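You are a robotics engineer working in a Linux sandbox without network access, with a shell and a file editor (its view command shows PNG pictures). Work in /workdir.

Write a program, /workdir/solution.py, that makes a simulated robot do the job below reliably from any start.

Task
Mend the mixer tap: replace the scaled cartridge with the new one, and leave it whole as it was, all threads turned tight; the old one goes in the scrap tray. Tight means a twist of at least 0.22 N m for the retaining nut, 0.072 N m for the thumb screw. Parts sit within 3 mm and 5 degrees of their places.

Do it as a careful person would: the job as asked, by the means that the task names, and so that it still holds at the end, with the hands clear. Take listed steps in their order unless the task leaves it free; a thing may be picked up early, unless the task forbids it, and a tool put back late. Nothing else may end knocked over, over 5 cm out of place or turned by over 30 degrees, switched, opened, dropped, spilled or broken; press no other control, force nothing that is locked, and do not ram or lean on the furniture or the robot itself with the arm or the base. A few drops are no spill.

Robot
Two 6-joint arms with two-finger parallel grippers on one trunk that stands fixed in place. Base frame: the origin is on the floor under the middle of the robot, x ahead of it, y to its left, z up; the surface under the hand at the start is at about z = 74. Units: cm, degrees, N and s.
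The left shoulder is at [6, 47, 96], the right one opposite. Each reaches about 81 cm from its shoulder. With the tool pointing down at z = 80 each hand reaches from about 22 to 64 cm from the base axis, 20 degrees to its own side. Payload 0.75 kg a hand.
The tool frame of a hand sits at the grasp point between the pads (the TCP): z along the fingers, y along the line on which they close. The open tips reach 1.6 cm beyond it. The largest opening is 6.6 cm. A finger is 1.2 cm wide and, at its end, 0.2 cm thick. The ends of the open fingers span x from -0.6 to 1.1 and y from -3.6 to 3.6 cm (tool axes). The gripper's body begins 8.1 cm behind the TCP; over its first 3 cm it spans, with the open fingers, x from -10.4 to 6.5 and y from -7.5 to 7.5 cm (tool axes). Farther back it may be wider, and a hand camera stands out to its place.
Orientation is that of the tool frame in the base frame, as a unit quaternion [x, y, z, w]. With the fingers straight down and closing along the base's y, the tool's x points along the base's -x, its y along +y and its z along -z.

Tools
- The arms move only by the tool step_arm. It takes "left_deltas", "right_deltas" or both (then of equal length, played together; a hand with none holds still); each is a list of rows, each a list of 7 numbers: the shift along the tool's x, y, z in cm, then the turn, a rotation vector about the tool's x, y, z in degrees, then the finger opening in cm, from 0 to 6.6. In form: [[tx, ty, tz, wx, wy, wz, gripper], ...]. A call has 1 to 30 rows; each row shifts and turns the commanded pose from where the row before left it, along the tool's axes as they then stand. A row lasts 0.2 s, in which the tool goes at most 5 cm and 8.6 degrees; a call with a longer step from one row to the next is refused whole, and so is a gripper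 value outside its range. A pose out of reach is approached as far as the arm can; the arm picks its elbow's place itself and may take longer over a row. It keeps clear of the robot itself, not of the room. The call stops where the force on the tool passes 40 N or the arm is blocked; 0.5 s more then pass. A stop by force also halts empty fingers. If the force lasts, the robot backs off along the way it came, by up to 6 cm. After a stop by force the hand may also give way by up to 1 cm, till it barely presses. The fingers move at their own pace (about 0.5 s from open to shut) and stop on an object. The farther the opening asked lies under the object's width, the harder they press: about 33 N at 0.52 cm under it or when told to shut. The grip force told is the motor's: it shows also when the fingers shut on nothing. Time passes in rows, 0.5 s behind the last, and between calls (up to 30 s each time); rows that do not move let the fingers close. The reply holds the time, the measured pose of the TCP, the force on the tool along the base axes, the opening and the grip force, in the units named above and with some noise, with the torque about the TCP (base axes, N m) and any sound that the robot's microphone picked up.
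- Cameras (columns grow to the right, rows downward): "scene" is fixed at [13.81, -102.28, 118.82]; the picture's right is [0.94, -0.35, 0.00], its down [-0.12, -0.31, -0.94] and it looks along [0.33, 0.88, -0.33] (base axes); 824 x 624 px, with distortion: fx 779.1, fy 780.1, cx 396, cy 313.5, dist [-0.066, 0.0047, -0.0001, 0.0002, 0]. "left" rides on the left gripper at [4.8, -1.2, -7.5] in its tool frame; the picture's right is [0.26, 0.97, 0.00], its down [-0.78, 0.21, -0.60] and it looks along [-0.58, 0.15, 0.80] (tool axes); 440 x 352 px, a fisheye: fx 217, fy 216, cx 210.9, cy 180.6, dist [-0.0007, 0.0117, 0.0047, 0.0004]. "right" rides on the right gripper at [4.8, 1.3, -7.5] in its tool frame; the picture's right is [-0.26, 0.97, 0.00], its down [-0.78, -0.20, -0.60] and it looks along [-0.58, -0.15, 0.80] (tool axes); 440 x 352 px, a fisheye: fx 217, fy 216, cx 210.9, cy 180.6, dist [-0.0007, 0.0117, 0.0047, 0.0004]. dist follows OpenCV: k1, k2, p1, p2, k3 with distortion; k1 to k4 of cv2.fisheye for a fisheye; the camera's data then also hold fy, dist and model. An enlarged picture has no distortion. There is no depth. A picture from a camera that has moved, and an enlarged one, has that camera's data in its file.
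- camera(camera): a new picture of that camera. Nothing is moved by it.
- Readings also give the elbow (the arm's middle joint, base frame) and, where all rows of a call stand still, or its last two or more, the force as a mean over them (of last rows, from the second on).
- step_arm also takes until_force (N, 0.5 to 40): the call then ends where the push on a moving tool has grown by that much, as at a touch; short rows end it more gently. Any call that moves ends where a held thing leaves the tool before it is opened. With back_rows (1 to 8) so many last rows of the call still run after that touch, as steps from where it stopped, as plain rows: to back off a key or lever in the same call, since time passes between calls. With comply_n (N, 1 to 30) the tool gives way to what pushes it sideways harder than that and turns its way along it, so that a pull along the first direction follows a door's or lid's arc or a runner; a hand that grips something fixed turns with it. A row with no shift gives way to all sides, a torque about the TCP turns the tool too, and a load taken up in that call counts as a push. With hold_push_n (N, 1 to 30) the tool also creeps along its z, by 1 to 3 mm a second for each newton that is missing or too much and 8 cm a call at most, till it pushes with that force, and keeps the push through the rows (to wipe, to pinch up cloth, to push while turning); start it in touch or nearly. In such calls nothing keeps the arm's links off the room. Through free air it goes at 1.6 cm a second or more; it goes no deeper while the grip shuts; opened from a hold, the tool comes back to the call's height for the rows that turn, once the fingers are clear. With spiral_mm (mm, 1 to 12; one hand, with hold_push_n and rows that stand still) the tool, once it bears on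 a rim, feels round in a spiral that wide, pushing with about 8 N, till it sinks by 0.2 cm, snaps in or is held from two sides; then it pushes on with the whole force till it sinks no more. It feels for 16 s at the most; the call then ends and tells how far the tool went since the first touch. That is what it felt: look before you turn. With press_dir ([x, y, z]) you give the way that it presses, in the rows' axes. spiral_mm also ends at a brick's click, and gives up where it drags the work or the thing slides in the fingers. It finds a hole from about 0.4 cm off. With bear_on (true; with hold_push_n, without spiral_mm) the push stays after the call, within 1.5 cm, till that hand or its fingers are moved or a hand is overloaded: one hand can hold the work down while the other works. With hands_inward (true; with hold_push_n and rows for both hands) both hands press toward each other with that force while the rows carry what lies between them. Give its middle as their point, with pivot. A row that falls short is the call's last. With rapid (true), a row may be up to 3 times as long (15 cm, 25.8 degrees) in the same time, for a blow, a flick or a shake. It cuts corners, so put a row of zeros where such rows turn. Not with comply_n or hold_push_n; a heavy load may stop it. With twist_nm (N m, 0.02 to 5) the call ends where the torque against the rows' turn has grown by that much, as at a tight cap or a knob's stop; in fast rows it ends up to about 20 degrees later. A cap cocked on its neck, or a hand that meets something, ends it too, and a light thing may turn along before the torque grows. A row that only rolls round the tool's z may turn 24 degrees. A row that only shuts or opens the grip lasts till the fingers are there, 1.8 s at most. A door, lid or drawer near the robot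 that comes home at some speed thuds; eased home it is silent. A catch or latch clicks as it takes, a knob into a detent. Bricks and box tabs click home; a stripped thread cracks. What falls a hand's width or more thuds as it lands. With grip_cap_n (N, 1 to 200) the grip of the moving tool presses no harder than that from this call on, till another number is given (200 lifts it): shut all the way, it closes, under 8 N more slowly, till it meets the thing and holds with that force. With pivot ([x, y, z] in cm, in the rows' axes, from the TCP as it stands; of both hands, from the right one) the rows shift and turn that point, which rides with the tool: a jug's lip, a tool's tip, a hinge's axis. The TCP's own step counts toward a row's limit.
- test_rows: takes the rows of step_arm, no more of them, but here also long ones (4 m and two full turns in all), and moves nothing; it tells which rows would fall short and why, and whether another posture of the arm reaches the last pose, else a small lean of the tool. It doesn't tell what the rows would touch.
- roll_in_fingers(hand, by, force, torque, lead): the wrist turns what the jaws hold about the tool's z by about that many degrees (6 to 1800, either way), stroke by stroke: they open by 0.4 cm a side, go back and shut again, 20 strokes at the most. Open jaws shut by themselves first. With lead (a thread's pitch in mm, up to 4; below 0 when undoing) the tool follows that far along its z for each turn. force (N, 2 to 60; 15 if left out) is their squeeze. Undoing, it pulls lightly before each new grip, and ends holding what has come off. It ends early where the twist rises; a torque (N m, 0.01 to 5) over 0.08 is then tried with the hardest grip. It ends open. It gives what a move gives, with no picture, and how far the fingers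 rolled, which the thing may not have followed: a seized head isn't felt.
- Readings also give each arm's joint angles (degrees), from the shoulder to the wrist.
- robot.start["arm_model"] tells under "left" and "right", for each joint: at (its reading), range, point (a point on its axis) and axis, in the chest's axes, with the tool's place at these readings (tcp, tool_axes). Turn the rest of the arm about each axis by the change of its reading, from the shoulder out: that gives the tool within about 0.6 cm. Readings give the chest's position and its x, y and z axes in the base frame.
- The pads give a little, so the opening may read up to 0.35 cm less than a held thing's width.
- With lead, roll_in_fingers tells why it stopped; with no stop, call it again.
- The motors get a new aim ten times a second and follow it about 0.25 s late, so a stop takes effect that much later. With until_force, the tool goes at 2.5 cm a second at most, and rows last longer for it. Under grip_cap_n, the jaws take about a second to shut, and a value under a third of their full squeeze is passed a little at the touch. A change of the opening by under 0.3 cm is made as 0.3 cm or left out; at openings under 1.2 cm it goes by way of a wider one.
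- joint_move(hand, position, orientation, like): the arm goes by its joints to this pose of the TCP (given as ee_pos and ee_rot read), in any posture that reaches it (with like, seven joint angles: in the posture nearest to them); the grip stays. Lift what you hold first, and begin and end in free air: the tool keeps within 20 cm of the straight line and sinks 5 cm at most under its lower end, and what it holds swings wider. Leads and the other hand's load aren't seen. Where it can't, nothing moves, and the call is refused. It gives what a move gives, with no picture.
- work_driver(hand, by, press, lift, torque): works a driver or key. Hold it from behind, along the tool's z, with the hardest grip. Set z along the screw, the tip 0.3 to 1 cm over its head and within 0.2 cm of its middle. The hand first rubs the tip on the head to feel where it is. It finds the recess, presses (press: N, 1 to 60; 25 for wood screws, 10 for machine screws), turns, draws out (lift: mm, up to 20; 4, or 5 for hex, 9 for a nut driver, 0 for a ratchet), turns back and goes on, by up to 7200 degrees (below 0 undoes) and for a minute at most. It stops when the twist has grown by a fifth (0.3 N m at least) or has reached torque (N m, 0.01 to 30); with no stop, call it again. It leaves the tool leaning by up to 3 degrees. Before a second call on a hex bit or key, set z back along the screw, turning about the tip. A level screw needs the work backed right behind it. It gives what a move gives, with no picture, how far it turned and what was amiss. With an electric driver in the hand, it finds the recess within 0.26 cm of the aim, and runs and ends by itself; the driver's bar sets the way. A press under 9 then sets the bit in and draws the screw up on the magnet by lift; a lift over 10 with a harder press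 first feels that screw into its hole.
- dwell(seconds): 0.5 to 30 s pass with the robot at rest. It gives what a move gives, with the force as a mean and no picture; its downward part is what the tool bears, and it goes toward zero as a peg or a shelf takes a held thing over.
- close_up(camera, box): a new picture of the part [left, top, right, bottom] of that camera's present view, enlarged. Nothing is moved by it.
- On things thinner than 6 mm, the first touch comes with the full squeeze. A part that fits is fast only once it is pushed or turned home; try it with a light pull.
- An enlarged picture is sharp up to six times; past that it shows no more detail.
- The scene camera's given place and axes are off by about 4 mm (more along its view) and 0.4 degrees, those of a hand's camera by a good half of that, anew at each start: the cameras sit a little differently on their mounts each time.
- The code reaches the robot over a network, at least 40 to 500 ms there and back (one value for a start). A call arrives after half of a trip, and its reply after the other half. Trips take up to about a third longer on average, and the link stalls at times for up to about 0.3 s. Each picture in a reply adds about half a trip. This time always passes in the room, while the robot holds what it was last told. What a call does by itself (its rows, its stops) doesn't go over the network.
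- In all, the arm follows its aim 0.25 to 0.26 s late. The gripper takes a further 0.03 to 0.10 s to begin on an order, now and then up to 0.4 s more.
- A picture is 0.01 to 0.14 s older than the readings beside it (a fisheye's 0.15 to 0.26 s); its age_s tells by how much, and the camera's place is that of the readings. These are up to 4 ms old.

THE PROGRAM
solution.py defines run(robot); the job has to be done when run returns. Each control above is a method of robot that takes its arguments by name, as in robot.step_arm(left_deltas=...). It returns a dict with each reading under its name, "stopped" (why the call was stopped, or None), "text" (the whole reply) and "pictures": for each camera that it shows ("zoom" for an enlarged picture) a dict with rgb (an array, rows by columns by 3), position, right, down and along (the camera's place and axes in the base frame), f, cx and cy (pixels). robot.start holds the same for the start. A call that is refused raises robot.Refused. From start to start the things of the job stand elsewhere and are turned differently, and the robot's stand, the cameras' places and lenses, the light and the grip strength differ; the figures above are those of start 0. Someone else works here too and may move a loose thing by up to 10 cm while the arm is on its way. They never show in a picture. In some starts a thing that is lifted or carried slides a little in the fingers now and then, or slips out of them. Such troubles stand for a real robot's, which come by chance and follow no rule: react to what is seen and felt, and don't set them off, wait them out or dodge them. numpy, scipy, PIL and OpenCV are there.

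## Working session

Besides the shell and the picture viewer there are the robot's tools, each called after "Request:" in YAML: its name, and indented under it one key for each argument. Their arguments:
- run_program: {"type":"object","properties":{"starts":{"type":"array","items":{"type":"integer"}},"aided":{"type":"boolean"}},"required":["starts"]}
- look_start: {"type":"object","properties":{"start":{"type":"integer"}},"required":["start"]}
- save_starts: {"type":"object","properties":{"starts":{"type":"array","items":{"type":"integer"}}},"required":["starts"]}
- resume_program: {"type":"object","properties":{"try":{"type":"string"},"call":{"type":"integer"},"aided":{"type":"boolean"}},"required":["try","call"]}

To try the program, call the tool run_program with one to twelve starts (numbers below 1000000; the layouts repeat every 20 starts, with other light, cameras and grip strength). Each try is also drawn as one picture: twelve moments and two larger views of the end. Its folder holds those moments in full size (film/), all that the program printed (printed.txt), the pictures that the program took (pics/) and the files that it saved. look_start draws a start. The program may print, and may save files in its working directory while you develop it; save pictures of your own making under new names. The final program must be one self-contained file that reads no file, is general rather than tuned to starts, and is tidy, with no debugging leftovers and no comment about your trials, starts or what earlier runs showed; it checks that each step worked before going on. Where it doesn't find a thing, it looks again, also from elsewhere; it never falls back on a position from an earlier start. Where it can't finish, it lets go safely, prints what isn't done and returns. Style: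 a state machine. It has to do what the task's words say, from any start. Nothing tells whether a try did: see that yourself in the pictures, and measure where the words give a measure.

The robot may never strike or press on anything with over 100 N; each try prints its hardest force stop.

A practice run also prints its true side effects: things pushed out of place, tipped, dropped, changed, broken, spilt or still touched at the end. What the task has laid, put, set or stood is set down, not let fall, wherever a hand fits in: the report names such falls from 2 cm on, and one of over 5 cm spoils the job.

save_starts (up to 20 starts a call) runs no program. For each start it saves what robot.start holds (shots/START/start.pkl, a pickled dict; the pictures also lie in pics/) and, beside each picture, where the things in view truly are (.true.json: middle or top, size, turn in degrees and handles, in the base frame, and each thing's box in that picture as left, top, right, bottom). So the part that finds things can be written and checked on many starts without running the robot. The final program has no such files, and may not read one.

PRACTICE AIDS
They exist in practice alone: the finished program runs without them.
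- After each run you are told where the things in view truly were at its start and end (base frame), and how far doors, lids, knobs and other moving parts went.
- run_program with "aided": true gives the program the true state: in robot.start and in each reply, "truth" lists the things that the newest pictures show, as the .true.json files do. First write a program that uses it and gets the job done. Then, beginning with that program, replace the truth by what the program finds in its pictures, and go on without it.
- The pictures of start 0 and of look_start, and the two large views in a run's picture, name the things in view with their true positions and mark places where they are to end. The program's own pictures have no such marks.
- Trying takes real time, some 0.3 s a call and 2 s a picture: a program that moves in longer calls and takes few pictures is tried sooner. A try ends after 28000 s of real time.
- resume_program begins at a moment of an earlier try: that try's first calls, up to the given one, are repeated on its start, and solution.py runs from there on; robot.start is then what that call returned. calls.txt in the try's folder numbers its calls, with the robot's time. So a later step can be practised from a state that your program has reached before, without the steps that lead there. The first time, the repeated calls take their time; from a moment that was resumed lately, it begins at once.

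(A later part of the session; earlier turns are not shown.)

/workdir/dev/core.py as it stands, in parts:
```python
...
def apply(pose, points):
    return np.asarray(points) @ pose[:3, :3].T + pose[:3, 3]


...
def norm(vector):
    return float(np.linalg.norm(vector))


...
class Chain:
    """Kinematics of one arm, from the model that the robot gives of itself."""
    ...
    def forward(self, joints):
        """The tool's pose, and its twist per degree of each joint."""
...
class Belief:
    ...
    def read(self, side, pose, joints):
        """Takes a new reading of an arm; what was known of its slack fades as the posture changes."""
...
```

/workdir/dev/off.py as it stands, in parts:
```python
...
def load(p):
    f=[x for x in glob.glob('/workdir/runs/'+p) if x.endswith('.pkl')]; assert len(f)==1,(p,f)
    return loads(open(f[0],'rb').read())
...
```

View /workdir/runs/025_start2/film.png

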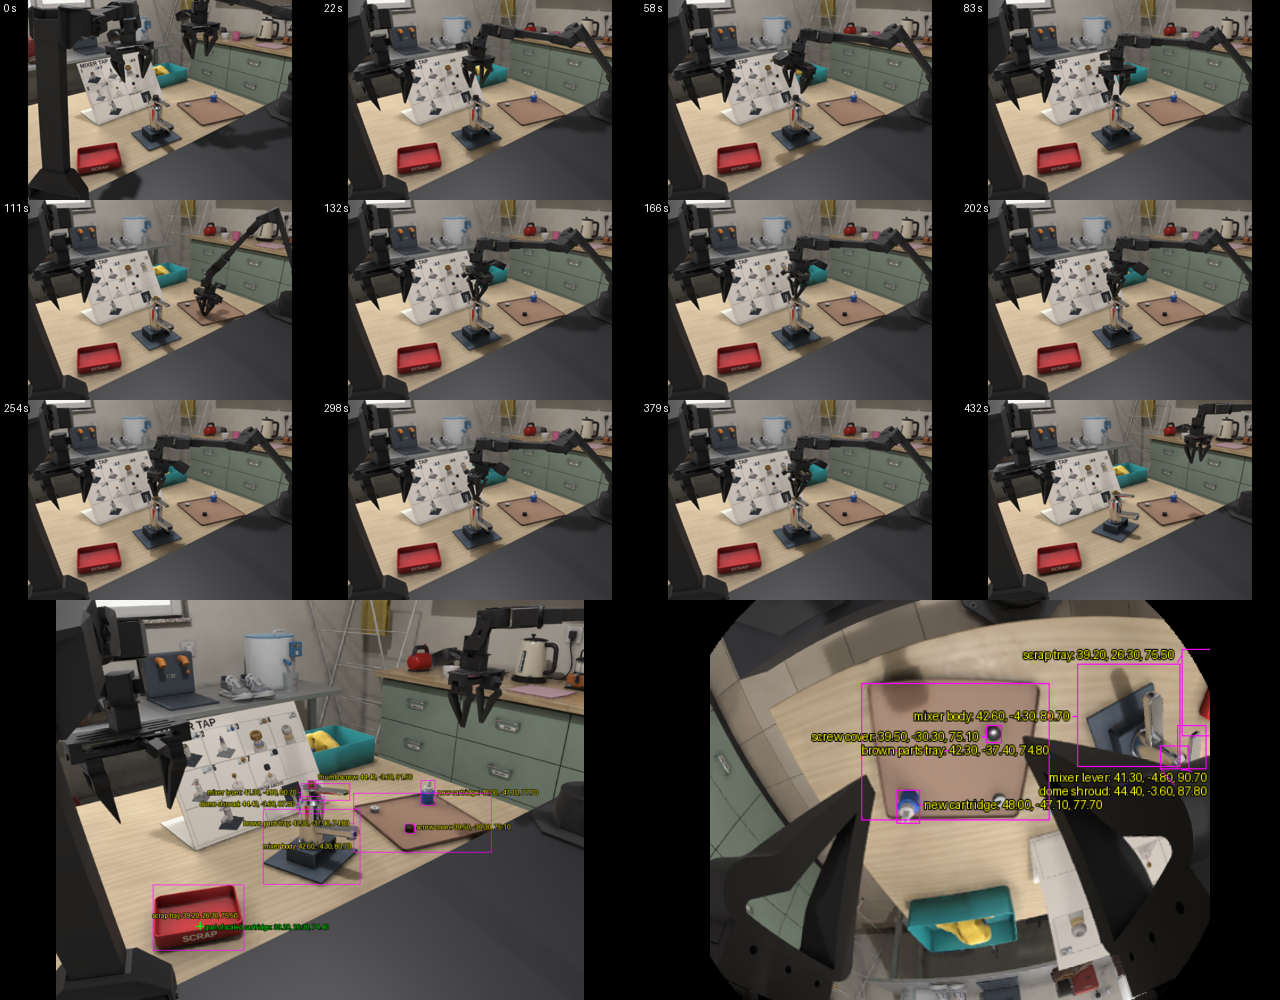

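```bash
cd /workdir/dev; cat > /tmp/a.py <<'E'
exec(open('/workdir/dev/off.py').read())
st=pickle.load(open(f'/workdir/shots/2/start.pkl','rb'))
c=Chain(st,'right')
for e in (0,10,17,20,25,30,35,39,45):
    j=c.home.copy(); j[2]=e
    print(e, norm(apply(c.forward(j)[0],c.wrist)-c.shoulder))
print(c.points, c.home)
E
python3 /tmp/a.py; cd ../runs; for s in 13 14 22; do echo "--- $s"; grep -E "settle|roll|close_on|SETBACK|STATE" 025_start$s/log.txt | cut -c1-140 | sed -n '8,60p'; done
```

```text
0 60.295825541643765
10 60.582493709838914
17 60.508840344693496
20 60.40813670828866
25 60.14835156068224
30 59.7740818847546
35 59.28604033755292
39 58.81430860664123
45 57.97257371636236
[[  6.   -46.99  91.18]
 [  6.   -46.99  95.98]
 [ 12.83 -35.   123.28]
 [ 22.44 -18.15 128.16]
 [ 27.24  -9.73 130.6 ]
 [ 27.16  -9.87 120.13]] [ 60.31  15.59  60.28   0.03 105.04  59.97]
--- 13
[38 98s] == STATE put_aside ['old', 'nut', 'dome', 'lever', 'screw'] 117 MB 12:50:55
[44 112s]   settle 1.97 0.25 -> True [-0.15  0.03 -0.02  0.63 -0.02  0.21] elbow 111
[53 122s] == STATE resume ['old', 'nut', 'dome', 'lever', 'screw'] 117 MB 12:51:35
[53 122s] == STATE take_off ['old', 'nut', 'dome', 'lever', 'screw'] 117 MB 12:51:35
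[62 139s]   settle 1.6 -> True [-0.    0.08  0.02  0.21  0.19 -0.02] elbow 43
[63 140s]   close_on right screw -> p[38.07 -1.49 93.36] F[6.1 9.3 0.6] Tz 0.04 q6 154.7 w 1.42 32.9  
[83 166s]   roll -293.2 -> p[38.03 -1.51 93.43] F[-1.8 -1.5 -5.9] Tz 0.04 q6 -162.0 w 1.42 32.7  
[84 168s]   settle 1.6 0.35 -> True [-0.26  0.22 -0.05  0.1  -0.23  0.  ] elbow 44
[85 171s]   roll 324.27 -> p[38.1  -1.83 93.77] F[-3.2 -4.5 -3. ] Tz 0.02 q6 161.4 w 3.04 0.0  
[89 176s]   settle 1.6 -> True [ 0.05 -0.03 -0.04  0.13  0.4   0.01] elbow 43
[90 178s]   close_on right screw -> p[38.1  -1.42 93.47] F[ -7.8 -11.2  -2.2] Tz -0.01 q6 161.6 w 1.42 33.0  
[91 181s]   roll -323.64 -> p[38.11 -1.45 93.58] F[ -7.2 -11.1  -0.2] Tz 0.0 q6 -161.2 w 1.42 33.2  
[92 182s]   settle 1.6 0.35 -> True [ 0.07 -0.04 -0.2   0.27  0.3  -0.  ] elbow 43
[93 186s]   roll 323.52 -> p[38.06 -1.42 93.61] F[-2.5 -4.6 -1.9] Tz -0.03 q6 161.3 w 3.04 0.1  
[93 186s]   settle 1.6 -> True [ 0.02 -0.01 -0.12  0.04  0.34 -0.  ] elbow 43
[94 187s]   close_on right screw -> p[38.11 -1.38 93.62] F[-0.1 -0.7 -0.6] Tz 0.0 q6 161.5 w 1.42 32.6  
[95 191s]   roll -323.46 -> p[38.18 -1.43 93.69] F[-1.3 -1.1  0.3] Tz -0.01 q6 -161.3 w 1.42 33.4  
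[96 192s]   settle 1.6 0.35 -> True [ 0.08 -0.05 -0.15  0.2   0.52 -0.  ] elbow 43
[97 196s]   roll 323.35 -> p[38.04 -1.42 93.64] F[-2.7 -2.5 -0.8] Tz 0.02 q6 161.2 w 3.04 0.2  
[97 196s]   settle 1.6 -> True [ 0.02 -0.03 -0.09  0.03  0.34 -0.  ] elbow 43
[98 197s]   close_on right screw -> p[38.09 -1.39 93.68] F[-6.3 -9.3 -0.2] Tz 0.03 q6 161.5 w 1.42 33.2  
[99 201s]   roll -323.51 -> p[38.14 -1.42 93.74] F[2.2 3.3 4.3] Tz -0.01 q6 -161.4 w 1.42 33.3  
[100 202s]   settle 1.6 0.35 -> True [ 0.15  0.04 -0.17  0.31  0.56 -0.  ] elbow 43
[101 206s]   roll 323.61 -> p[38.1  -1.33 93.84] F[-0.3 -1.6  0.1] Tz 0.02 q6 161.3 w 3.04 0.0  
[102 207s]   settle 1.6 -> True [ 0.03 -0.03  0.02  0.04  0.34  0.17] elbow 43
[103 208s]   close_on right screw -> p[38.09 -1.48 93.56] F[-5.9 -9.7  0. ] Tz 0.03 q6 161.7 w 1.42 33.4  
[104 212s]   roll -323.69 -> p[38.09 -1.44 93.59] F[2.1 3.1 6.2] Tz -0.05 q6 -161.7 w 1.42 33.0  
[105 214s]   settle 1.6 0.35 -> True [ 0.03  0.05  0.1   0.06  0.23 -0.  ] elbow 43
[106 217s]   roll 323.88 -> p[37.93 -1.55 93.33] F[-2.9 -2.5 -0.3] Tz 0.01 q6 161.5 w 3.04 0.1  
[110 222s]   settle 1.6 -> True [ 0.01 -0.05 -0.08  0.15  0.56  0.41] elbow 43
[111 223s]   close_on right screw -> p[38.06 -1.44 93.81] F[ 7.7 12.5  0.6] Tz 0.04 q6 161.8 w 1.42 32.7  
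[112 227s]   roll -323.8 -> p[37.97 -1.5  94.  ] F[ 2.5  4.3 -1.3] Tz -0.02 q6 -161.5 w 1.42 32.9  
[119 235s] == STATE put_aside ['old', 'nut', 'dome', 'lever'] 117 MB 12:54:01
[119 235s] == STATE fit ['old', 'nut', 'dome', 'lever'] 117 MB 12:54:01
[130 255s]   settle 2.89 0.04 -> True [-0.01 -0.04  0.01  0.36  0.38 -0.33] elbow 39
[137 263s] == STATE fasten ['old', 'nut', 'dome', 'lever', 'screw'] 117 MB 12:54:38
[139 270s]   roll 161.68 11 -> p[38.08 -1.47 93.7 ] F[-3.5 -5.7  2.8] Tz 0.0 q6 161.2 w 1.42 32.8  
[140 272s]   settle 1.6 0.35 -> True [-0.03  0.05 -0.03 -0.1  -1.53 -0.  ] elbow 39
[141 276s]   roll -323.4 -> p[37.81 -1.22 93.64] F[ -7.9 -11.4  -4.1] Tz 0.0 q6 -161.2 w 3.04 0.0  
[143 278s]   settle 1.6 -> True [-0.06  0.02 -0.15  0.08  0.2  -0.42] elbow 43
[144 279s]   close_on right screw -> p[38.01 -1.59 93.83] F[ 8.5 12.1  0.1] Tz -0.03 q6 -162.1 w 1.42 32.9  
[146 291s]   roll 324.12 11 -> p[38.04 -1.61 93.79] F[4.  6.1 0.2] Tz 0.04 q6 161.3 w 1.42 32.7  
[147 292s]   settle 1.6 0.35 -> True [-0.09  0.01 -0.21  0.26  0.47 -0.  ] elbow 44
[148 295s]   roll -323.6 -> p[38.12 -1.53 94.23] F[ 0.4  0.3 -1.9] Tz -0.02 q6 -161.3 w 3.04 0.1  
[151 299s]   settle 1.6 -> True [-0.05 -0.04  0.06  0.37  0.05 -0.35] elbow 43
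[152 300s]   close_on right screw -> p[38.02 -1.56 93.52] F[ 9.7 13.9  1.6] Tz 0.03 q6 -161.6 w 1.42 32.9  
[154 308s]   roll 323.58 11 -> p[38.05 -1.58 93.48] F[ 2.9  4.3 -0.7] Tz 0.02 q6 161.7 w 1.42 33.1  
[155 310s]   settle 1.6 0.35 -> True [-0.23 -0.08 -0.06  0.38  0.12 -0.  ] elbow 44
[156 313s]   roll -323.81 -> p[37.99 -1.61 93.69] F[-0.1 -1.  -2.8] Tz 0.01 q6 -161.6 w 3.04 0.1  
[165 325s]   settle 1.6 -> True [ 0.05  0.03  0.02  0.38  0.06 -0.26] elbow 43
[166 326s]   close_on right screw -> p[38.1  -1.52 93.58] F[5.5 7.9 0.6] Tz -0.01 q6 -161.7 w 1.42 32.7  
[168 334s]   roll 323.75 11 -> p[38.07 -1.51 93.53] F[ 8.7 13.5  1.5] Tz 0.01 q6 161.4 w 1.42 33.4  
[169 335s]   settle 1.6 0.35 -> True [ 0.    0.1  -0.21  0.04  0.58 -0.  ] elbow 44
--- 14
[35 94s] == STATE put_aside ['old', 'nut', 'dome', 'lever', 'screw'] 117 MB 12:50:31
[41 109s]   settle 1.99 0.25 -> True [-0.17 -0.05  0.02  0.11 -0.51  0.28] elbow 112
[50 120s] == STATE resume ['old', 'nut', 'dome', 'lever', 'screw'] 117 MB 12:51:13
[50 120s] == STATE take_off ['old', 'nut', 'dome', 'lever', 'screw'] 117 MB 12:51:13
[57 133s]   settle 1.6 -> True [ 0.03 -0.07  0.05  0.29 -0.33 -0.16] elbow 40
[58 134s]   close_on right screw -> p[34.76  0.89 93.28] F[ -6.3 -11.2  -0.1] Tz -0.01 q6 154.7 w 1.43 33.1  
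[78 160s]   roll -292.79 -> p[34.85  0.86 93.31] F[ -6.8 -10.5  -0.2] Tz -0.01 q6 -161.9 w 1.43 32.5  
[79 163s]   settle 1.6 0.35 -> True [ 0.14 -0.01  0.11  0.2  -0.28  0.  ] elbow 40
[80 166s]   roll 323.98 -> p[34.66  0.96 93.04] F[-1.7 -3.2 -0.5] Tz -0.02 q6 161.3 w 3.02 0.0  
[82 169s]   settle 1.6 -> True [ 0.04  0.01  0.02  0.13 -0.09  0.65] elbow 41
[83 170s]   close_on right screw -> p[34.77  0.73 93.38] F[ 9.1 15.6  0.8] Tz 0.0 q6 161.8 w 1.43 33.5  
[84 174s]   roll -323.76 -> p[34.75  0.75 93.47] F[ 1.6  2.5 -3.6] Tz -0.01 q6 -161.7 w 1.43 32.8  
[85 175s]   settle 1.6 0.35 -> True [ 0.    0.    0.02  0.29  0.13 -0.  ] elbow 42
[86 179s]   roll 323.7 -> p[34.75  0.61 93.86] F[-2.3 -2.5 -2.5] Tz 0.0 q6 160.9 w 3.02 0.2  
[89 182s]   settle 1.6 -> True [-0.03 -0.03  0.18  0.26 -0.42  0.74] elbow 40
[90 184s]   close_on right screw -> p[34.74  0.75 93.33] F[ 0.5  0.6 -0.1] Tz 0.01 q6 161.7 w 1.43 33.5  
[91 187s]   roll -323.71 -> p[34.71  0.74 93.4 ] F[-1.5 -3.3 -3.5] Tz -0.01 q6 -161.6 w 1.43 32.4  
[92 189s]   settle 1.6 0.35 -> True [-0.03  0.02  0.14  0.09 -0.32  0.  ] elbow 41
[93 192s]   roll 323.82 -> p[34.73  0.75 93.4 ] F[ 7.3 11.5  1.2] Tz -0.03 q6 161.6 w 3.02 0.0  
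[94 193s]   settle 1.6 -> True [-0.01  0.04 -0.02  0.14  0.07  0.25] elbow 41
[95 195s]   close_on right screw -> p[34.75  0.76 93.6 ] F[ 9.3 13.8  1.5] Tz -0.02 q6 161.8 w 1.43 32.9  
[96 198s]   roll -323.77 -> p[34.75  0.76 93.69] F[5.2 8.9 0.7] Tz -0.02 q6 -161.6 w 1.43 33.4  
[97 200s]   settle 1.6 0.35 -> True [ 0.01  0.03 -0.03  0.24  0.23 -0.  ] elbow 42
[98 203s]   roll 323.85 -> p[34.81  0.89 94.3 ] F[5.4 7.4 1.5] Tz 0.01 q6 161.4 w 3.02 0.1  
[101 207s]   settle 1.6 -> True [ 0.02  0.02  0.1  -0.28 -0.13  0.56] elbow 41
[102 208s]   close_on right screw -> p[34.76  0.79 93.55] F[ 5.3  6.6 -0.1] Tz 0.04 q6 162.1 w 1.43 33.3  
[103 212s]   roll -324.09 -> p[34.7   0.77 93.93] F[ 5.7 10.4  0.2] Tz 0.02 q6 -162.0 w 1.43 33.0  
[104 213s]   settle 1.6 0.35 -> True [-0.01  0.   -0.23 -0.14  0.58  0.  ] elbow 42
[105 217s]   roll 323.91 -> p[34.77  0.93 94.81] F[4.7 6.7 1.9] Tz -0.01 q6 161.5 w 3.02 0.0  
[109 222s]   settle 1.6 -> True [ 0.01 -0.06  0.18  0.23  0.15  0.33] elbow 41
[110 223s]   close_on right screw -> p[34.73  0.68 93.57] F[4.8 7.  0.3] Tz 0.01 q6 161.7 w 1.43 33.0  
[111 227s]   roll -323.69 -> p[34.7   0.71 93.72] F[ 0.3 -0.6 -3.7] Tz 0.02 q6 -161.7 w 1.43 33.3  
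[116 232s] == STATE put_aside ['old', 'nut', 'dome', 'lever'] 117 MB 12:53:47
[116 232s] == STATE fit ['old', 'nut', 'dome', 'lever'] 117 MB 12:53:47
[125 250s]   settle 2.62 0.04 -> True [-0.02  0.04  0.08  0.35 -0.58 -0.24] elbow 39
[133 260s] == STATE fasten ['old', 'nut', 'dome', 'lever', 'screw'] 117 MB 12:54:22
[135 266s]   roll 160.9 11 -> p[34.73  1.05 93.43] F[-3.7 -8.4  6.4] Tz 0.03 q6 161.8 w 1.43 32.8  
[136 267s]   settle 1.6 0.35 -> True [-0.11  0.1   0.27 -0.05 -1.59 -0.  ] elbow 37
[137 271s]   roll -323.95 -> p[34.64  1.42 93.01] F[-0.2  1.5  2.5] Tz 0.01 q6 -161.1 w 3.02 0.1  
[141 276s]   settle 1.6 -> True [-0.07  0.02  0.14  0.34  0.12  0.08] elbow 42
[142 277s]   close_on right screw -> p[34.68  1.01 93.52] F[-0.7 -1.2  3.3] Tz -0.02 q6 -161.5 w 1.43 33.0  
[144 285s]   roll 323.5 11 -> p[34.74  1.02 93.41] F[3.5 4.6 6.9] Tz 0.02 q6 161.6 w 1.43 33.0  
[145 286s]   settle 1.6 0.35 -> True [-0.08  0.11  0.22  0.1   0.02 -0.  ] elbow 41
[146 290s]   roll -323.56 -> p[34.51  0.99 93.07] F[-4.6 -7.8 -2. ] Tz 0.0 q6 -161.4 w 3.02 0.0  
[148 292s]   settle 1.6 -> True [ 0.02  0.02 -0.16  0.61  0.35 -0.1 ] elbow 42
[149 294s]   close_on right screw -> p[34.72  1.07 93.76] F[ 2.1  3.6 -0.7] Tz 0.03 q6 -161.6 w 1.43 32.7  
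[151 302s]   roll 323.64 11 -> p[34.72  1.06 93.71] F[ 8.5 14.2  2.5] Tz 0.03 q6 161.9 w 1.43 33.3  
[152 303s]   settle 1.6 0.35 -> True [-0.08 -0.08 -0.29  0.23  0.58 -0.  ] elbow 42
[153 307s]   roll -323.95 -> p[34.68  1.1  93.91] F[5.5 7.5 0.8] Tz 0.03 q6 -161.6 w 3.02 0.0  
[155 309s]   settle 1.6 -> True [-0.01 -0.03 -0.13 -0.17  0.17 -0.26] elbow 41
[156 310s]   close_on right screw -> p[34.73  1.1  93.62] F[ -7.3 -12.9   0. ] Tz 0.01 q6 -161.7 w 1.43 32.9  
[158 318s]   roll 323.66 11 -> p[34.73  1.08 93.52] F[ -5.5 -11.1   0.9] Tz 0.02 q6 161.5 w 1.43 32.9  
[159 320s]   settle 1.6 0.35 -> True [-0.03  0.09 -0.01 -0.34 -0.34 -0.  ] elbow 40
--- 22
[47 122s] !! SETBACK the cover does not come off | truth {'mixer body': ([37.9, 0.0, 80.7], -97.0, 0), 'new cartridge': ([48.0, -47.1, 77.7]
[47 122s] == STATE recover ['old', 'nut', 'dome', 'lever', 'screw', 'cover'] 117 MB 12:52:48
[52 131s] == STATE resume ['old', 'nut', 'dome', 'lever', 'screw', 'cover'] 117 MB 12:52:55
[52 131s] == STATE take_off ['old', 'nut', 'dome', 'lever', 'screw', 'cover'] 117 MB 12:52:55
[59 143s]   settle 1.6 -> True [-0.06 -0.05  0.15 -3.74 -2.19 -0.01] elbow 39
[60 144s]   close_on right cover -> p[40.42 -0.38 93.42] F[ 4.5  4.6 -0.4] Tz 0.0 q6 57.9 w 2.23 33.1  
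[69 156s] == STATE put_aside ['old', 'nut', 'dome', 'lever', 'screw'] 117 MB 12:53:29
[75 173s]   settle 1.72 0.25 -> True [-0.06  0.04 -0.21  0.14  0.19  0.43] elbow 114
[84 186s] == STATE resume ['old', 'nut', 'dome', 'lever', 'screw'] 117 MB 12:54:04
[84 186s] == STATE take_off ['old', 'nut', 'dome', 'lever', 'screw'] 117 MB 12:54:04
[91 201s]   settle 1.6 -> True [-0.02  0.01 -0.01 -1.85  4.05  0.15] elbow 39
[92 203s]   close_on right screw -> p[40.42 -0.29 93.37] F[4.3 4.3 7.1] Tz 0.02 q6 151.7 w 1.39 33.0  
[112 233s]   roll -290.14 -> p[40.41 -0.29 93.37] F[-1.6 -2.6  4.5] Tz 0.0 q6 -161.8 w 1.42 33.1  
[113 235s]   settle 1.6 0.35 -> True [ 0.01  0.02  0.04  1.7   4.07 -0.06] elbow 39
[114 239s]   roll 324.3 -> p[40.46 -0.36 93.07] F[-7.7 -8.7 -2.5] Tz -0.03 q6 161.2 w 3.02 0.1  
[116 242s]   settle 1.6 -> True [-0.01 -0.08 -0.04 -1.06  4.27  0.47] elbow 39
[117 243s]   close_on right screw -> p[40.41 -0.24 93.61] F[ 0.8  1.3 -2.8] Tz -0.02 q6 161.9 w 1.39 33.1  
[118 247s]   roll -323.9 -> p[40.39 -0.28 93.74] F[-5.1 -7.5 -5.9] Tz -0.03 q6 -161.5 w 1.42 33.5  
[120 250s]   settle 1.6 0.35 -> True [ 0.03 -0.01  0.08  1.67  4.29 -0.34] elbow 39
[121 254s]   roll 324.02 -> p[40.3  -0.23 93.25] F[1.3 3.1 0.5] Tz 0.03 q6 161.6 w 3.02 0.0  
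[130 266s]   settle 1.6 -> True [-0.03  0.09  0.2  -1.15  4.2   0.47] elbow 39
[131 268s]   close_on right screw -> p[40.41 -0.27 93.32] F[-5. -5. -5.] Tz -0.01 q6 161.9 w 1.42 33.4  
[132 272s]   roll -323.93 -> p[40.39 -0.31 93.45] F[1.4 1.3 0.3] Tz -0.04 q6 -161.5 w 1.42 33.1  
[133 273s]   settle 1.6 0.35 -> True [-0.    0.03  0.07  1.48  4.13 -0.05] elbow 39
[134 277s]   roll 323.88 -> p[40.46 -0.23 93.71] F[-2.6 -2.9 -3. ] Tz -0.01 q6 161.3 w 3.02 0.1  
[135 278s]   settle 1.6 -> True [-0.05  0.   -0.   -1.1   4.1   0.3 ] elbow 38
[136 280s]   close_on right screw -> p[40.38 -0.32 93.55] F[ 9.7 11.3  4.7] Tz 0.02 q6 161.7 w 1.42 33.1  
[137 284s]   roll -323.68 -> p[40.36 -0.32 93.67] F[2.5 4.4 0.3] Tz -0.03 q6 -161.4 w 1.42 33.4  
[138 286s]   settle 1.6 0.35 -> True [-0.02  0.   -0.06  1.76  4.44 -0.07] elbow 39
[139 290s]   roll 323.55 -> p[40.36 -0.35 93.58] F[8.2 9.5 2.2] Tz -0.02 q6 161.3 w 3.02 0.1  
[139 290s]   settle 1.6 -> True [-0.06  0.    0.03 -1.2   4.44  0.05] elbow 39
[140 291s]   close_on right screw -> p[40.37 -0.37 93.59] F[-7.4 -9.7 -3.4] Tz 0.02 q6 161.5 w 1.42 33.2  
[141 295s]   roll -323.46 -> p[40.35 -0.42 93.87] F[-5.1 -6.8 -2.5] Tz -0.02 q6 -161.2 w 1.42 32.6  
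[142 297s]   settle 1.6 0.35 -> True [-0.13  0.11 -0.21  1.7   4.18 -0.06] elbow 39
[143 301s]   roll 323.83 -> p[40.41 -0.34 93.87] F[5.6 6.8 1.5] Tz -0.03 q6 161.6 w 3.02 0.1  
[145 304s]   settle 1.6 -> True [ 0.01  0.07  0.14 -1.12  4.36  0.31] elbow 38
[146 305s]   close_on right screw -> p[40.46 -0.26 93.57] F[11.  13.   0.9] Tz 0.02 q6 161.9 w 1.42 33.1  
[147 309s]   roll -323.89 -> p[40.54 -0.31 93.7 ] F[ 8.  10.7  0.4] Tz 0.0 q6 -161.5 w 1.42 33.0  
[152 315s] == STATE put_aside ['old', 'nut', 'dome', 'lever'] 117 MB 12:56:38
[152 315s] == STATE fit ['old', 'nut', 'dome', 'lever'] 117 MB 12:56:38
[162 337s]   settle 2.67 0.04 -> True [ 0.02  0.    0.1  -0.43 -8.08 -0.23] elbow 40
[173 352s] == STATE fasten ['old', 'nut', 'dome', 'lever', 'screw'] 117 MB 12:57:20
[175 358s]   roll 164.35 11 -> p[40.52 -0.19 93.45] F[8.7 9.  6.8] Tz 0.07 q6 161.6 w 1.42 33.5  
[176 360s]   settle 1.6 0.35 -> True [ 0.1   0.08  0.21 -1.77  4.07  0.06] elbow 38
[177 364s]   roll -323.7 -> p[40.16 -0.27 93.05] F[-7.  -9.5 -2.3] Tz 0.0 q6 -161.5 w 3.02 0.1  
[182 371s]   settle 1.6 -> True [-0.1   0.03 -0.12  1.55  4.27 -0.06] elbow 39
[183 372s]   close_on right screw -> p[40.4  -0.37 93.78] F[-4.6 -8.2  0.2] Tz 0.0 q6 -161.8 w 1.42 32.9  
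[185 381s]   roll 323.79 11 -> p[40.42 -0.38 93.67] F[ -8.7 -11.9   0.2] Tz 0.05 q6 161.2 w 1.42 33.7  
[186 383s]   settle 1.6 0.35 -> True [-0.11  0.05 -0.06 -1.37  4.47  0.05] elbow 40
[187 387s]   roll -323.14 -> p[40.39 -0.18 93.58] F[-3.2 -5.8 -1.7] Tz 0.0 q6 -161.1 w 3.02 0.0  
[189 390s]   settle 1.6 -> True [-0.03  0.03 -0.03  1.92  4.35 -0.29] elbow 39
[190 391s]   close_on right screw -> p[40.43 -0.35 93.58] F[2.1 3.6 0.3] Tz -0.01 q6 -161.4 w 1.42 32.7  
[192 404s]   roll 323.39 11 -> p[40.45 -0.37 93.64] F[ 8.9 11.4  0.2] Tz 0.05 q6 161.6 w 1.42 33.9  
```

```bash
cd /workdir/runs; for s in 22 11; do echo "--- $s"; awk '/approach right cover/{c++} c>=1' 025_start$s/log.txt | sed -n '1,16p' | cut -c1-200; done; for s in 22 11; do n=$(grep -m1 "close_on right cover" 025_start$s/log.txt | sed 's/^\[\([0-9]*\).*/\1/'); sed -n "$n,$((n+18))p" 025_start$s/calls_log.txt | cut -c1-220; done
```

```text
--- 22
[22 72s] approach right cover -6.09
[24 88s]    fit tap OK n 156 share 0.99 sur 1.2 [ 0.01 -0.02  0.16  0.01  0.06 -0.01]
[24 88s]    fit cover OK n 55 share 0.89 sur 1.2 [ 0.02 -0.02  0.    0.24  0.02 -0.  ]
[24 88s]    fit lever OK n 110 share 0.66 sur 1.7 [ 0.02  0.03 -0.03 -0.33  0.14  0.01]
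[25 88s]    fit cover OK n 68 share 0.88 sur 2.0 [-0.01 -0.01  0.02  0.67  0.1   0.  ]
[25 88s]    truth cover [39.6, 0.0, 92.2] [91.5, 92.9] yaw -95.0 tilt 0 | belief [40.3  -0.29 91.46] yaw -96 tilt 0.2
[27 92s]    fit cover OK n 53 share 0.87 sur 1.8 [-0.   -0.04  0.04  0.45 -0.09  0.  ]
[27 92s]    truth cover [39.6, 0.0, 92.2] [91.5, 92.9] yaw -95.0 tilt 0 | belief [40.29 -0.27 91.46] yaw -96 tilt 0.2
[31 100s]   settle 1.6 -> True [ 0.03  0.04 -0.02 -4.55 -1.99 -0.11] elbow 40
[32 101s]   close_on right cover -> p[40.2  -0.34 93.4 ] F[ 8.5 10.7  2.8] Tz 0.0 q6 57.6 w 2.23 33.2  
[34 104s]   ** right p[40.27 -0.42 93.43] F[4.3 5.4 0.7] Tz 0.01 q6 57.6 w 2.23 33.4  heard: pop
[35 105s]   ** right p[40.25 -0.41 93.47] F[ 3.   5.  -5.9] Tz -0.02 q6 57.7 w 2.23 32.8  heard: snap
[46 121s]   ** right p[40.44 -0.52 96.26] F[ 8.6 12.1  2.5] Tz -0.02 q6 57.7 w 2.23 33.1  heard: pop
[46 121s]   creep 0.5 15 -> False p[40.44 -0.52 96.26] F[ 8.6 12.1  2.5] Tz -0.02 q6 57.7 w 2.23 33.1  heard: pop
[47 122s] !! SETBACK the cover does not come off | truth {'mixer body': ([37.9, 0.0, 80.7], -97.0, 0), 'new cartridge': ([48.0, -47.1, 77.7], -105.0, 0), 'mixer lever': ([36.5, 0.2, 90.7], -97.0, 0), 
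[47 122s] == STATE recover ['old', 'nut', 'dome', 'lever', 'screw', 'cover'] 117 MB 12:52:48
--- 11
[22 65s] approach right cover 2.76
[24 80s]    fit tap OK n 156 share 0.99 sur 1.1 [-0.02 -0.01  0.12  0.02  0.18 -0.02]
[24 80s]    fit cover OK n 50 share 0.88 sur 1.0 [ 0.01 -0.02 -0.01  0.19 -0.05  0.  ]
[24 80s]    fit lever OK n 119 share 0.61 sur 2.4 [ 0.04  0.02 -0.06 -0.16  0.3   0.12]
[25 80s]    fit cover OK n 50 share 0.88 sur 1.2 [-0.01 -0.02  0.05  0.29 -0.08  0.  ]
[25 80s]    truth cover [40.2, -19.7, 92.2] [91.5, 92.9] yaw -88.0 tilt 0 | belief [ 40.44 -19.86  91.44] yaw -87 tilt 0.0
[32 92s]   settle 1.6 -> True [-0.02  0.03  0.04  0.28  0.31  0.56] elbow 88
[33 93s]   close_on right cover -> p[ 40.41 -19.84  93.19] F[7.1 6.6 0.4] Tz 0.01 q6 36.6 w 2.18 32.7  
[42 104s]   creep 0.5 15 -> False p[ 40.12 -19.96  93.32] F[12.7 10.1 -9.8] Tz -0.05 q6 36.8 w 2.18 33.1  
[43 105s] !! SETBACK the cover does not come off | truth {'mixer body': ([38.2, -19.9, 80.8], -88.0, 1), 'new cartridge': ([50.5, -59.2, 77.7], -99.0, 0), 'mixer lever': ([36.6, -19.9, 90.7], -88.0, 1
[43 105s] == STATE recover ['old', 'nut', 'dome', 'lever', 'screw', 'cover'] 117 MB 12:50:52
[47 110s]   creep 0.6 10 -> True p[ 40.22 -20.21  94.9 ] F[ 3.4  2.3 -3. ] Tz -0.03 q6 36.7 w 3.78 0.1  
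[49 114s] == STATE resume ['old', 'nut', 'dome', 'lever', 'screw', 'cover'] 117 MB 12:51:01
[49 114s] == STATE take_off ['old', 'nut', 'dome', 'lever', 'screw', 'cover'] 117 MB 12:51:01
[49 114s] approach right cover 2.84
[51 116s]    fit tap OK n 157 share 1.00 0.99 sur 3.5 [ 0.07  0.05  0.11  0.16 -0.03 -0.4 ]
32 101.2 step_arm {'right_deltas': (1, [0.0, 0.0, 0.0, 0.0, 0.0, 0.0], 0.0)} -> [39.6, -0.57, 93.57] [8.5, 10.7, 2.8] [-0.26, 0.18, 0.0] 2.23 33.2 
33 102.7 step_arm {'right_deltas': (2, [-0.01, -0.0, -0.17, -0.12, -0.08, 0.01], 0.0)} -> [39.6, -0.58, 93.57] [4.6, 7.6, -0.4] [-0.11, 0.08, -0.04] 2.23 33.2 
34 104.0 step_arm {'right_deltas': (2, [-0.01, 0.02, -0.35, -0.27, -0.18, 0.0], 0.0)} -> [39.67, -0.65, 93.59] [4.3, 5.4, 0.7] [0.02, 0.04, 0.01] 2.23 33.4 ['heard: pop']
35 105.4 step_arm {'right_deltas': (2, [-0.01, -0.0, -0.18, -0.12, -0.08, 0.01], 0.0)} -> [39.65, -0.64, 93.63] [3.0, 5.0, -5.9] [-0.13, 0.04, -0.02] 2.23 32.8 ['heard: snap']
36 106.8 step_arm {'right_deltas': (2, [-0.01, 0.02, -0.36, -0.28, -0.18, 0.0], 0.0)} -> [39.62, -0.69, 93.71] [-4.0, -5.4, -15.5] [0.06, -0.13, 0.0] 2.23 32.8 
37 108.3 step_arm {'right_deltas': (2, [-0.01, 0.02, -0.36, -0.28, -0.18, 0.0], 0.0)} -> [39.65, -0.66, 93.66] [3.4, 3.1, -12.5] [0.03, -0.01, 0.02] 2.23 32.9 
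38 109.7 step_arm {'right_deltas': (2, [-0.01, -0.0, -0.18, -0.13, -0.08, 0.01], 0.0)} -> [39.66, -0.67, 93.64] [13.8, 19.2, -1.5] [-0.44, 0.2, 0.01] 2.23 33.3 
39 111.1 step_arm {'right_deltas': (2, [-0.01, 0.02, -0.35, -0.28, -0.18, 0.0], 0.0)} -> [39.64, -0.69, 93.65] [5.8, 7.3, -12.8] [0.02, -0.06, -0.01] 2.23 33.5 
40 112.5 step_arm {'right_deltas': (2, [-0.01, -0.0, -0.18, -0.13, -0.08, 0.01], 0.0)} -> [39.69, -0.76, 93.68] [4.7, 6.3, -13.8] [0.08, -0.08, -0.03] 2.23 32.6 
41 113.9 step_arm {'right_deltas': (2, [-0.01, 0.02, -0.36, -0.28, -0.18, 0.0], 0.0)} -> [39.73, -0.83, 93.69] [10.9, 13.0, -12.4] [-0.17, -0.01, 0.0] 2.23 33.3 
42 115.3 step_arm {'right_deltas': (2, [-0.01, 0.02, -0.36, -0.28, -0.18, 0.0], 0.0)} -> [39.71, -0.75, 93.62] [19.9, 26.8, -5.3] [-0.22, 0.14, 0.0] 2.23 32.9 
43 116.7 step_arm {'right_deltas': (2, [-0.01, 0.0, -0.18, -0.14, -0.09, 0.01], 0.0)} -> [39.71, -0.75, 93.64] [14.2, 17.9, -13.2] [0.09, -0.07, 0.01] 2.23 33.2 
44 118.1 step_arm {'right_deltas': (2, [-0.01, 0.02, -0.35, -0.28, -0.18, 0.0], 0.0)} -> [39.72, -0.84, 93.66] [10.9, 12.9, -13.9] [0.19, -0.07, -0.02] 2.23 32.8 
45 119.5 step_arm {'right_deltas': (2, [-0.01, 0.0, -0.19, -0.14, -0.09, 0.01], 0.0)} -> [39.7, -0.97, 93.74] [5.4, 7.0, -18.5] [0.14, -0.15, -0.03] 2.23 33.2 
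46 120.7 step_arm {'right_deltas': (1, [0.03, -0.06, 0.8, 0.0, 0.0, 0.0], 0.0)} -> [39.85, -0.74, 96.39] [8.6, 12.1, 2.5] [-0.15, 0.09, -0.02] 2.23 33.1 ['heard: pop']
47 121.9 step_arm {'right_deltas': (1, [0.0, 0.0, 0.0, 0.0, 0.0, 0.0], 0.0)} -> [39.84, -0.74, 96.4] [9.1, 11.8, 2.6] [-0.15, 0.08, 0.01] 2.23 33.1 
48 124.2 step_arm {'right_deltas': (1, [0.0, 0.0, 0.0, 0.0, 0.0, 0.0], 3.83)} -> [39.84, -0.73, 96.37] [4.3, 6.6, 2.5] [-0.2, 0.05, -0.01] 3.83 0.1 
49 125.7 step_arm {'right_deltas': (2, [-0.04, 0.07, -0.42, -0.4, -0.25, -0.0], 3.83)} -> [39.76, -0.68, 96.42] [3.4, 2.7, -2.4] [0.17, -0.09, 0.01] 3.83 0.1 
50 127.0 step_arm {'right_deltas': (2, [-0.04, 0.07, -0.42, -0.4, -0.25, -0.01], 3.83)} -> [39.75, -0.66, 96.99] [8.2, 11.7, 1.2] [-0.18, 0.06, 0.03] 3.83 0.0 
33 93.0 step_arm {'right_deltas': (1, [0.0, 0.0, 0.0, 0.0, 0.0, 0.0], 0.0)} -> [40.04, -19.94, 93.32] [7.1, 6.6, 0.4] [-0.09, 0.11, 0.01] 2.18 32.7 
34 94.2 step_arm {'right_deltas': (2, [-0.0, 0.01, -0.34, -0.26, -0.35, -0.01], 0.0)} -> [40.03, -19.94, 93.32] [4.1, 4.4, -6.4] [0.1, -0.11, -0.04] 2.18 32.9 
35 95.4 step_arm {'right_deltas': (2, [0.02, -0.02, -0.3, -0.22, -0.29, 0.01], 0.0)} -> [39.97, -19.99, 93.36] [7.8, 7.4, -4.3] [-0.1, 0.06, 0.06] 2.18 32.7 
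36 96.7 step_arm {'right_deltas': (2, [0.02, -0.02, -0.3, -0.22, -0.29, 0.01], 0.0)} -> [39.96, -20.0, 93.36] [12.5, 11.0, -7.8] [-0.08, 0.19, -0.03] 2.18 32.9 
37 98.0 step_arm {'right_deltas': (2, [-0.01, -0.01, -0.2, -0.16, -0.21, 0.01], 0.0)} -> [39.95, -20.0, 93.36] [11.7, 9.6, -9.8] [0.0, 0.05, 0.04] 2.18 33.5 
38 99.3 step_arm {'right_deltas': (2, [-0.01, 0.0, -0.34, -0.27, -0.35, 0.01], 0.0)} -> [39.91, -20.01, 93.36] [9.1, 7.6, -14.5] [0.17, -0.19, -0.02] 2.18 33.1 
39 100.6 step_arm {'right_deltas': (2, [0.02, -0.02, -0.3, -0.22, -0.29, 0.01], 0.0)} -> [39.82, -20.0, 93.42] [14.0, 10.7, -14.6] [-0.01, -0.08, 0.06] 2.18 33.1 
40 101.8 step_arm {'right_deltas': (2, [0.02, -0.03, -0.16, -0.11, -0.15, 0.01], 0.0)} -> [39.77, -20.01, 93.44] [11.3, 9.7, -16.8] [0.22, -0.32, 0.07] 2.18 32.8 
41 103.1 step_arm {'right_deltas': (2, [0.02, -0.02, -0.3, -0.22, -0.29, 0.01], 0.0)} -> [39.72, -20.05, 93.47] [12.5, 10.6, -18.9] [0.24, -0.21, -0.05] 2.18 33.0 
42 104.2 step_arm {'right_deltas': (1, [-0.0, -0.0, 0.8, 0.0, 0.0, 0.0], 0.0)} -> [39.75, -20.06, 93.44] [12.7, 10.1, -9.8] [-0.14, 0.27, -0.05] 2.18 33.1 
43 105.2 step_arm {'right_deltas': (1, [0.0, 0.0, 0.0, 0.0, 0.0, 0.0], 0.0)} -> [39.75, -20.06, 93.44] [12.1, 9.7, -11.9] [-0.14, 0.19, -0.02] 2.18 32.4 
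44 106.6 step_arm {'right_deltas': (1, [0.0, 0.0, 0.0, 0.0, 0.0, 0.0], 3.7800000000000002)} -> [39.84, -20.2, 94.37] [3.7, 2.6, -1.9] [0.05, -0.09, 0.01] 3.78 0.1 
45 107.9 step_arm {'right_deltas': (2, [-0.01, -0.0, -0.2, -0.16, -0.21, 0.01], 3.7800000000000002)} -> [39.86, -20.27, 94.56] [4.5, 3.9, -1.5] [-0.01, 0.04, -0.01] 3.78 0.1 
46 109.1 step_arm {'right_deltas': (2, [-0.01, -0.0, -0.2, -0.16, -0.21, 0.01], 3.7800000000000002)} -> [39.81, -20.31, 94.61] [2.6, 1.8, -3.3] [0.12, -0.08, -0.01] 3.78 0.1 
47 110.4 step_arm {'right_deltas': (2, [-0.0, -0.0, -0.32, -0.25, -0.33, 0.01], 3.7800000000000002)} -> [39.84, -20.3, 95.0] [3.4, 2.3, -3.0] [0.11, -0.05, -0.03] 3.78 0.1 
48 113.2 step_arm {'right_deltas': (9, [-0.04, 0.38, -6.19, -0.19, -0.1, -0.43], 3.7800000000000002)} -> [39.83, -20.36, 101.1] [1.6, 0.8, -4.0] [0.08, -0.16, 0.02] 3.78 0.0 
49 114.2 step_arm {'left_deltas': (1, [0.0, 0.0, 0.0, 0.0, 0.0, 0.0], 6.6)} -> [29.38, 34.99, 104.28] [2.1, -0.8, -0.6] [-0.02, 0.0, -0.03] 6.59 0.1 
50 116.3 step_arm {'right_deltas': (4, [-0.32, 0.33, 4.33, 2.79, 2.84, -1.31], 3.9)} -> [40.09, -19.81, 98.17] [-0.3, 0.1, 2.7] [-0.01, 0.17, -0.04] 3.78 0.0 
51 116.3 close_up {'camera': 'right', 'box': [124, 17, 279, 166]} -> 
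```

```bash
cd /workdir/runs; for s in 14 7; do echo "--- $s"; grep -B6 -A22 "SETBACK the cover is not" 025_start$s/log.txt | cut -c1-420 | grep -v "fit tray\|fit holder"; grep -m3 "truth cover" 025_start$s/log.txt | tail -1;  grep "truth cover" 025_start$s/log.txt | awk '$5 !~ /xx/' | sed -n '8,14p' | cut -c1-150; done
```

```text
--- 14
[278 479s]    truth screw [34.8, 0.8, 91.5] [90.5, 92.4] yaw 161.0 tilt 0 | belief [34.69  0.94 91.55] yaw -135 tilt 0.0
[278 479s] == STATE resume ['old', 'nut', 'dome', 'lever', 'screw'] 117 MB 13:00:00
[278 479s] == STATE fetch ['old', 'nut', 'dome', 'lever', 'screw'] 117 MB 13:00:00
[278 479s] approach right cover -90
[281 490s]    fit cover FAIL n 69 share 0.00 0.06 sur 0.5 [-0.14  0.09  0.   -0.    0.01 -0.  ]
[281 490s]    truth cover [33.7, -30.1, 75.1] [74.4, 75.8] yaw 167.0 tilt 0 | belief [ 36.78 -22.62  74.39] yaw 180 tilt 0.0
[281 490s] !! SETBACK the cover is not where it was | truth {'mixer body': ([33.5, 2.2, 80.7], -136.0, 0), 'new cartridge': ([46.2, -38.6, 77.7], -101.0, 0), 'mixer lever': ([32.4, 3.1, 90.7], -132.0, 0), 'dome shroud': ([34.8, 0.8, 87.8], -136.0, 0), 'screw cover': ([33.7, -30.1, 75.1], 167.0, 0), 'scrap tray': ([37.7, 30.1, 75.5], -106.0, 0), 'brown parts tray': ([39.8, -29.2, 74.8], -101.0, 0), 'tap leaflet': ([71
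[281 490s] == STATE recover ['old', 'nut', 'dome', 'lever', 'screw'] 117 MB 13:00:11
[286 498s]   creep 0.6 10 -> True p[ 36.73 -22.35  80.38] F[ 5.1  3.7 -3.7] Tz -0.04 q6 129.3 w 5.52 0.1  
[288 502s] == STATE resume ['old', 'nut', 'dome', 'lever', 'screw'] 117 MB 13:00:18
[288 502s] == STATE retrieve ['old', 'nut', 'dome', 'lever', 'screw'] 117 MB 13:00:19
[289 504s] find_tray
[289 504s] hunt right tray 22 98
[292 510s]    fit new OK n 319 share 0.60 0.61 sur 1.5 [ 0.04  0.11  0.    0.05 -0.05  7.29]
[292 510s]    fit new OK n 321 share 0.64 0.66 sur 2.4 [-0.25  1.31  0.03  0.06 -0.07  4.15]
[292 510s]    fit new FAIL n 248 share 0.20 0.20 sur 0.3 [-0.11 -0.06  0.    0.02  0.02 -1.26]
[292 510s]    fit new OK n 311 share 0.87 0.87 sur 5.4 [-0.69  2.18  0.07  0.06 -0.12 18.11]
[292 510s]    fit cover OK n 73 share 0.97 sur 0.6 [ 0.05 -0.06  0.09 -0.03  0.02 -0.  ]
[292 510s] == STATE resume ['old', 'nut', 'dome', 'lever', 'screw'] 117 MB 13:00:39
[292 510s] == STATE fetch ['old', 'nut', 'dome', 'lever', 'screw'] 117 MB 13:00:39
[292 510s] approach right cover -90
[13 42s]    truth cover [34.8, 0.8, 92.2] [91.5, 92.9] yaw -136.0 tilt 0 | belief [35.07  0.77 91.46] yaw -136 tilt 0.0
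[40 106s]    truth cover [36.3, -22.7, 77.7] [76.9, 78.4] yaw -180.0 tilt 1 | belief [ 36.2  -22.66  76.84] yaw -180 tilt 0.4
[50 120s]    truth cover [36.8, -22.7, 75.1] [74.4, 75.8] yaw 179.0 tilt 0 | belief [ 36.62 -22.71  74.39] yaw 179 tilt 0.0
[281 490s]    truth cover [33.7, -30.1, 75.1] [74.4, 75.8] yaw 167.0 tilt 0 | belief [ 36.78 -22.62  74.39] yaw 180 tilt 0.0
[294 528s]    truth cover [33.7, -30.1, 75.1] [74.4, 75.8] yaw 167.0 tilt 0 | belief [ 33.72 -30.03  74.4 ] yaw -100 tilt 0.0
[303 540s]    truth cover [33.7, -30.0, 77.1] [76.3, 77.8] yaw 167.0 tilt 1 | belief [ 33.67 -29.99  76.31] yaw -100 tilt 1.4
[305 546s]    truth cover [37.2, -1.6, 94.7] [93.9, 95.4] yaw -148.0 tilt 2 | belief [37.12 -1.58 93.87] yaw -55 tilt 0.9
[309 551s]    truth cover [34.9, 0.8, 94.8] [94.1, 95.6] yaw -148.0 tilt 2 | belief [34.85  0.92 94.02] yaw -55 tilt 0.1
--- 7
[281 477s]    truth screw [44.9, -9.7, 91.5] [90.5, 92.4] yaw 144.0 tilt 0 | belief [44.56 -9.58 91.55] yaw -153 tilt 0.0
[281 477s] == STATE resume ['old', 'nut', 'dome', 'lever', 'screw'] 117 MB 13:00:55
[281 477s] == STATE fetch ['old', 'nut', 'dome', 'lever', 'screw'] 117 MB 13:00:56
[281 477s] approach right cover -90
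[283 482s]    fit cover FAIL n 68 share 0.03 0.10 sur 1.7 [-0.08 -0.5   0.   -0.01  0.02 -0.  ]
[283 482s]    truth cover [28.6, -30.1, 75.1] [74.4, 75.8] yaw -179.0 tilt 0 | belief [ 37.73 -32.23  74.4 ] yaw -180 tilt 0.0
[283 482s] !! SETBACK the cover is not where it was | truth {'mixer body': ([44.1, -7.9, 80.7], -153.0, 0), 'new cartridge': ([43.8, -47.0, 77.7], -98.0, 0), 'mixer lever': ([43.4, -6.7, 90.7], -154.0, 0), 'dome shroud': ([44.9, -9.7, 87.8], -153.0, 0), 'screw cover': ([28.6, -30.1, 75.1], -179.0, 0), 'scrap tray': ([36.3, 25.1, 75.5], -100.0, 0), 'brown parts tray': ([37.1, -37.9, 74.8], -98.0, 0), 'tap leaflet': ([
[283 482s] == STATE recover ['old', 'nut', 'dome', 'lever', 'screw'] 117 MB 13:01:03
[289 490s]   creep 0.6 10 -> True p[ 37.76 -31.95  80.92] F[ 4.7  2.7 -3.6] Tz -0.03 q6 116.5 w 5.49 0.0  
[291 494s] == STATE resume ['old', 'nut', 'dome', 'lever', 'screw'] 117 MB 13:01:12
[291 494s] == STATE retrieve ['old', 'nut', 'dome', 'lever', 'screw'] 117 MB 13:01:12
[292 496s] find_tray
[292 496s] hunt right tray 22 98
[295 501s]    fit new OK n 310 share 0.64 0.65 sur 2.3 [1.24 0.52 0.04 0.   0.   0.21]
[295 501s]    fit new OK n 316 share 0.64 0.64 sur 0.6 [-0.13  0.13  0.04 -0.01  0.02 -1.84]
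[295 501s]    fit new OK n 317 share 0.55 0.57 sur 4.2 [-1.21  2.11  0.1   0.04 -0.05  3.04]
[295 501s]    fit new OK n 311 share 0.85 0.85 sur 4.1 [ 1.47  1.86  0.13  0.03 -0.02  0.9 ]
[295 501s]    fit cover OK n 69 share 0.78 0.78 sur 0.6 [-0.08 -0.03 -0.1  -0.05 -0.03  0.  ]
[295 501s] == STATE resume ['old', 'nut', 'dome', 'lever', 'screw'] 118 MB 13:01:34
[295 501s] == STATE fetch ['old', 'nut', 'dome', 'lever', 'screw'] 118 MB 13:01:34
[295 501s] approach right cover -90
[13 45s]    truth cover [44.9, -9.7, 92.2] [91.5, 92.9] yaw -153.0 tilt 0 | belief [44.62 -9.53 91.46] yaw -153 tilt 0.1
[41 110s]    truth cover [37.8, -32.3, 77.7] [76.9, 78.4] yaw 179.0 tilt 1 | belief [ 37.79 -32.05  76.8 ] yaw 180 tilt 0.7
[52 123s]    truth cover [38.1, -32.3, 75.1] [74.4, 75.8] yaw 180.0 tilt 0 | belief [ 37.95 -32.11  74.4 ] yaw -180 tilt 0.0
[283 482s]    truth cover [28.6, -30.1, 75.1] [74.4, 75.8] yaw -179.0 tilt 0 | belief [ 37.73 -32.23  74.4 ] yaw -180 tilt 0.0
[297 517s]    truth cover [28.6, -30.1, 75.1] [74.4, 75.8] yaw -179.0 tilt 0 | belief [ 27.94 -30.08  74.4 ] yaw -98 tilt 0.0
[310 534s]    truth cover [28.4, -30.2, 76.8] [76.1, 77.6] yaw -179.0 tilt 1 | belief [ 27.81 -30.08  76.09] yaw -99 tilt 0.7
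[312 540s]    truth cover [46.4, -12.7, 95.6] [94.9, 96.3] yaw 118.0 tilt 1 | belief [ 45.89 -12.75  94.75] yaw -162 tilt 0.9
[316 545s]    truth cover [44.9, -9.6, 94.6] [93.9, 95.3] yaw 117.0 tilt 1 | belief [44.34 -9.68 93.78] yaw -163 tilt 0.4
```

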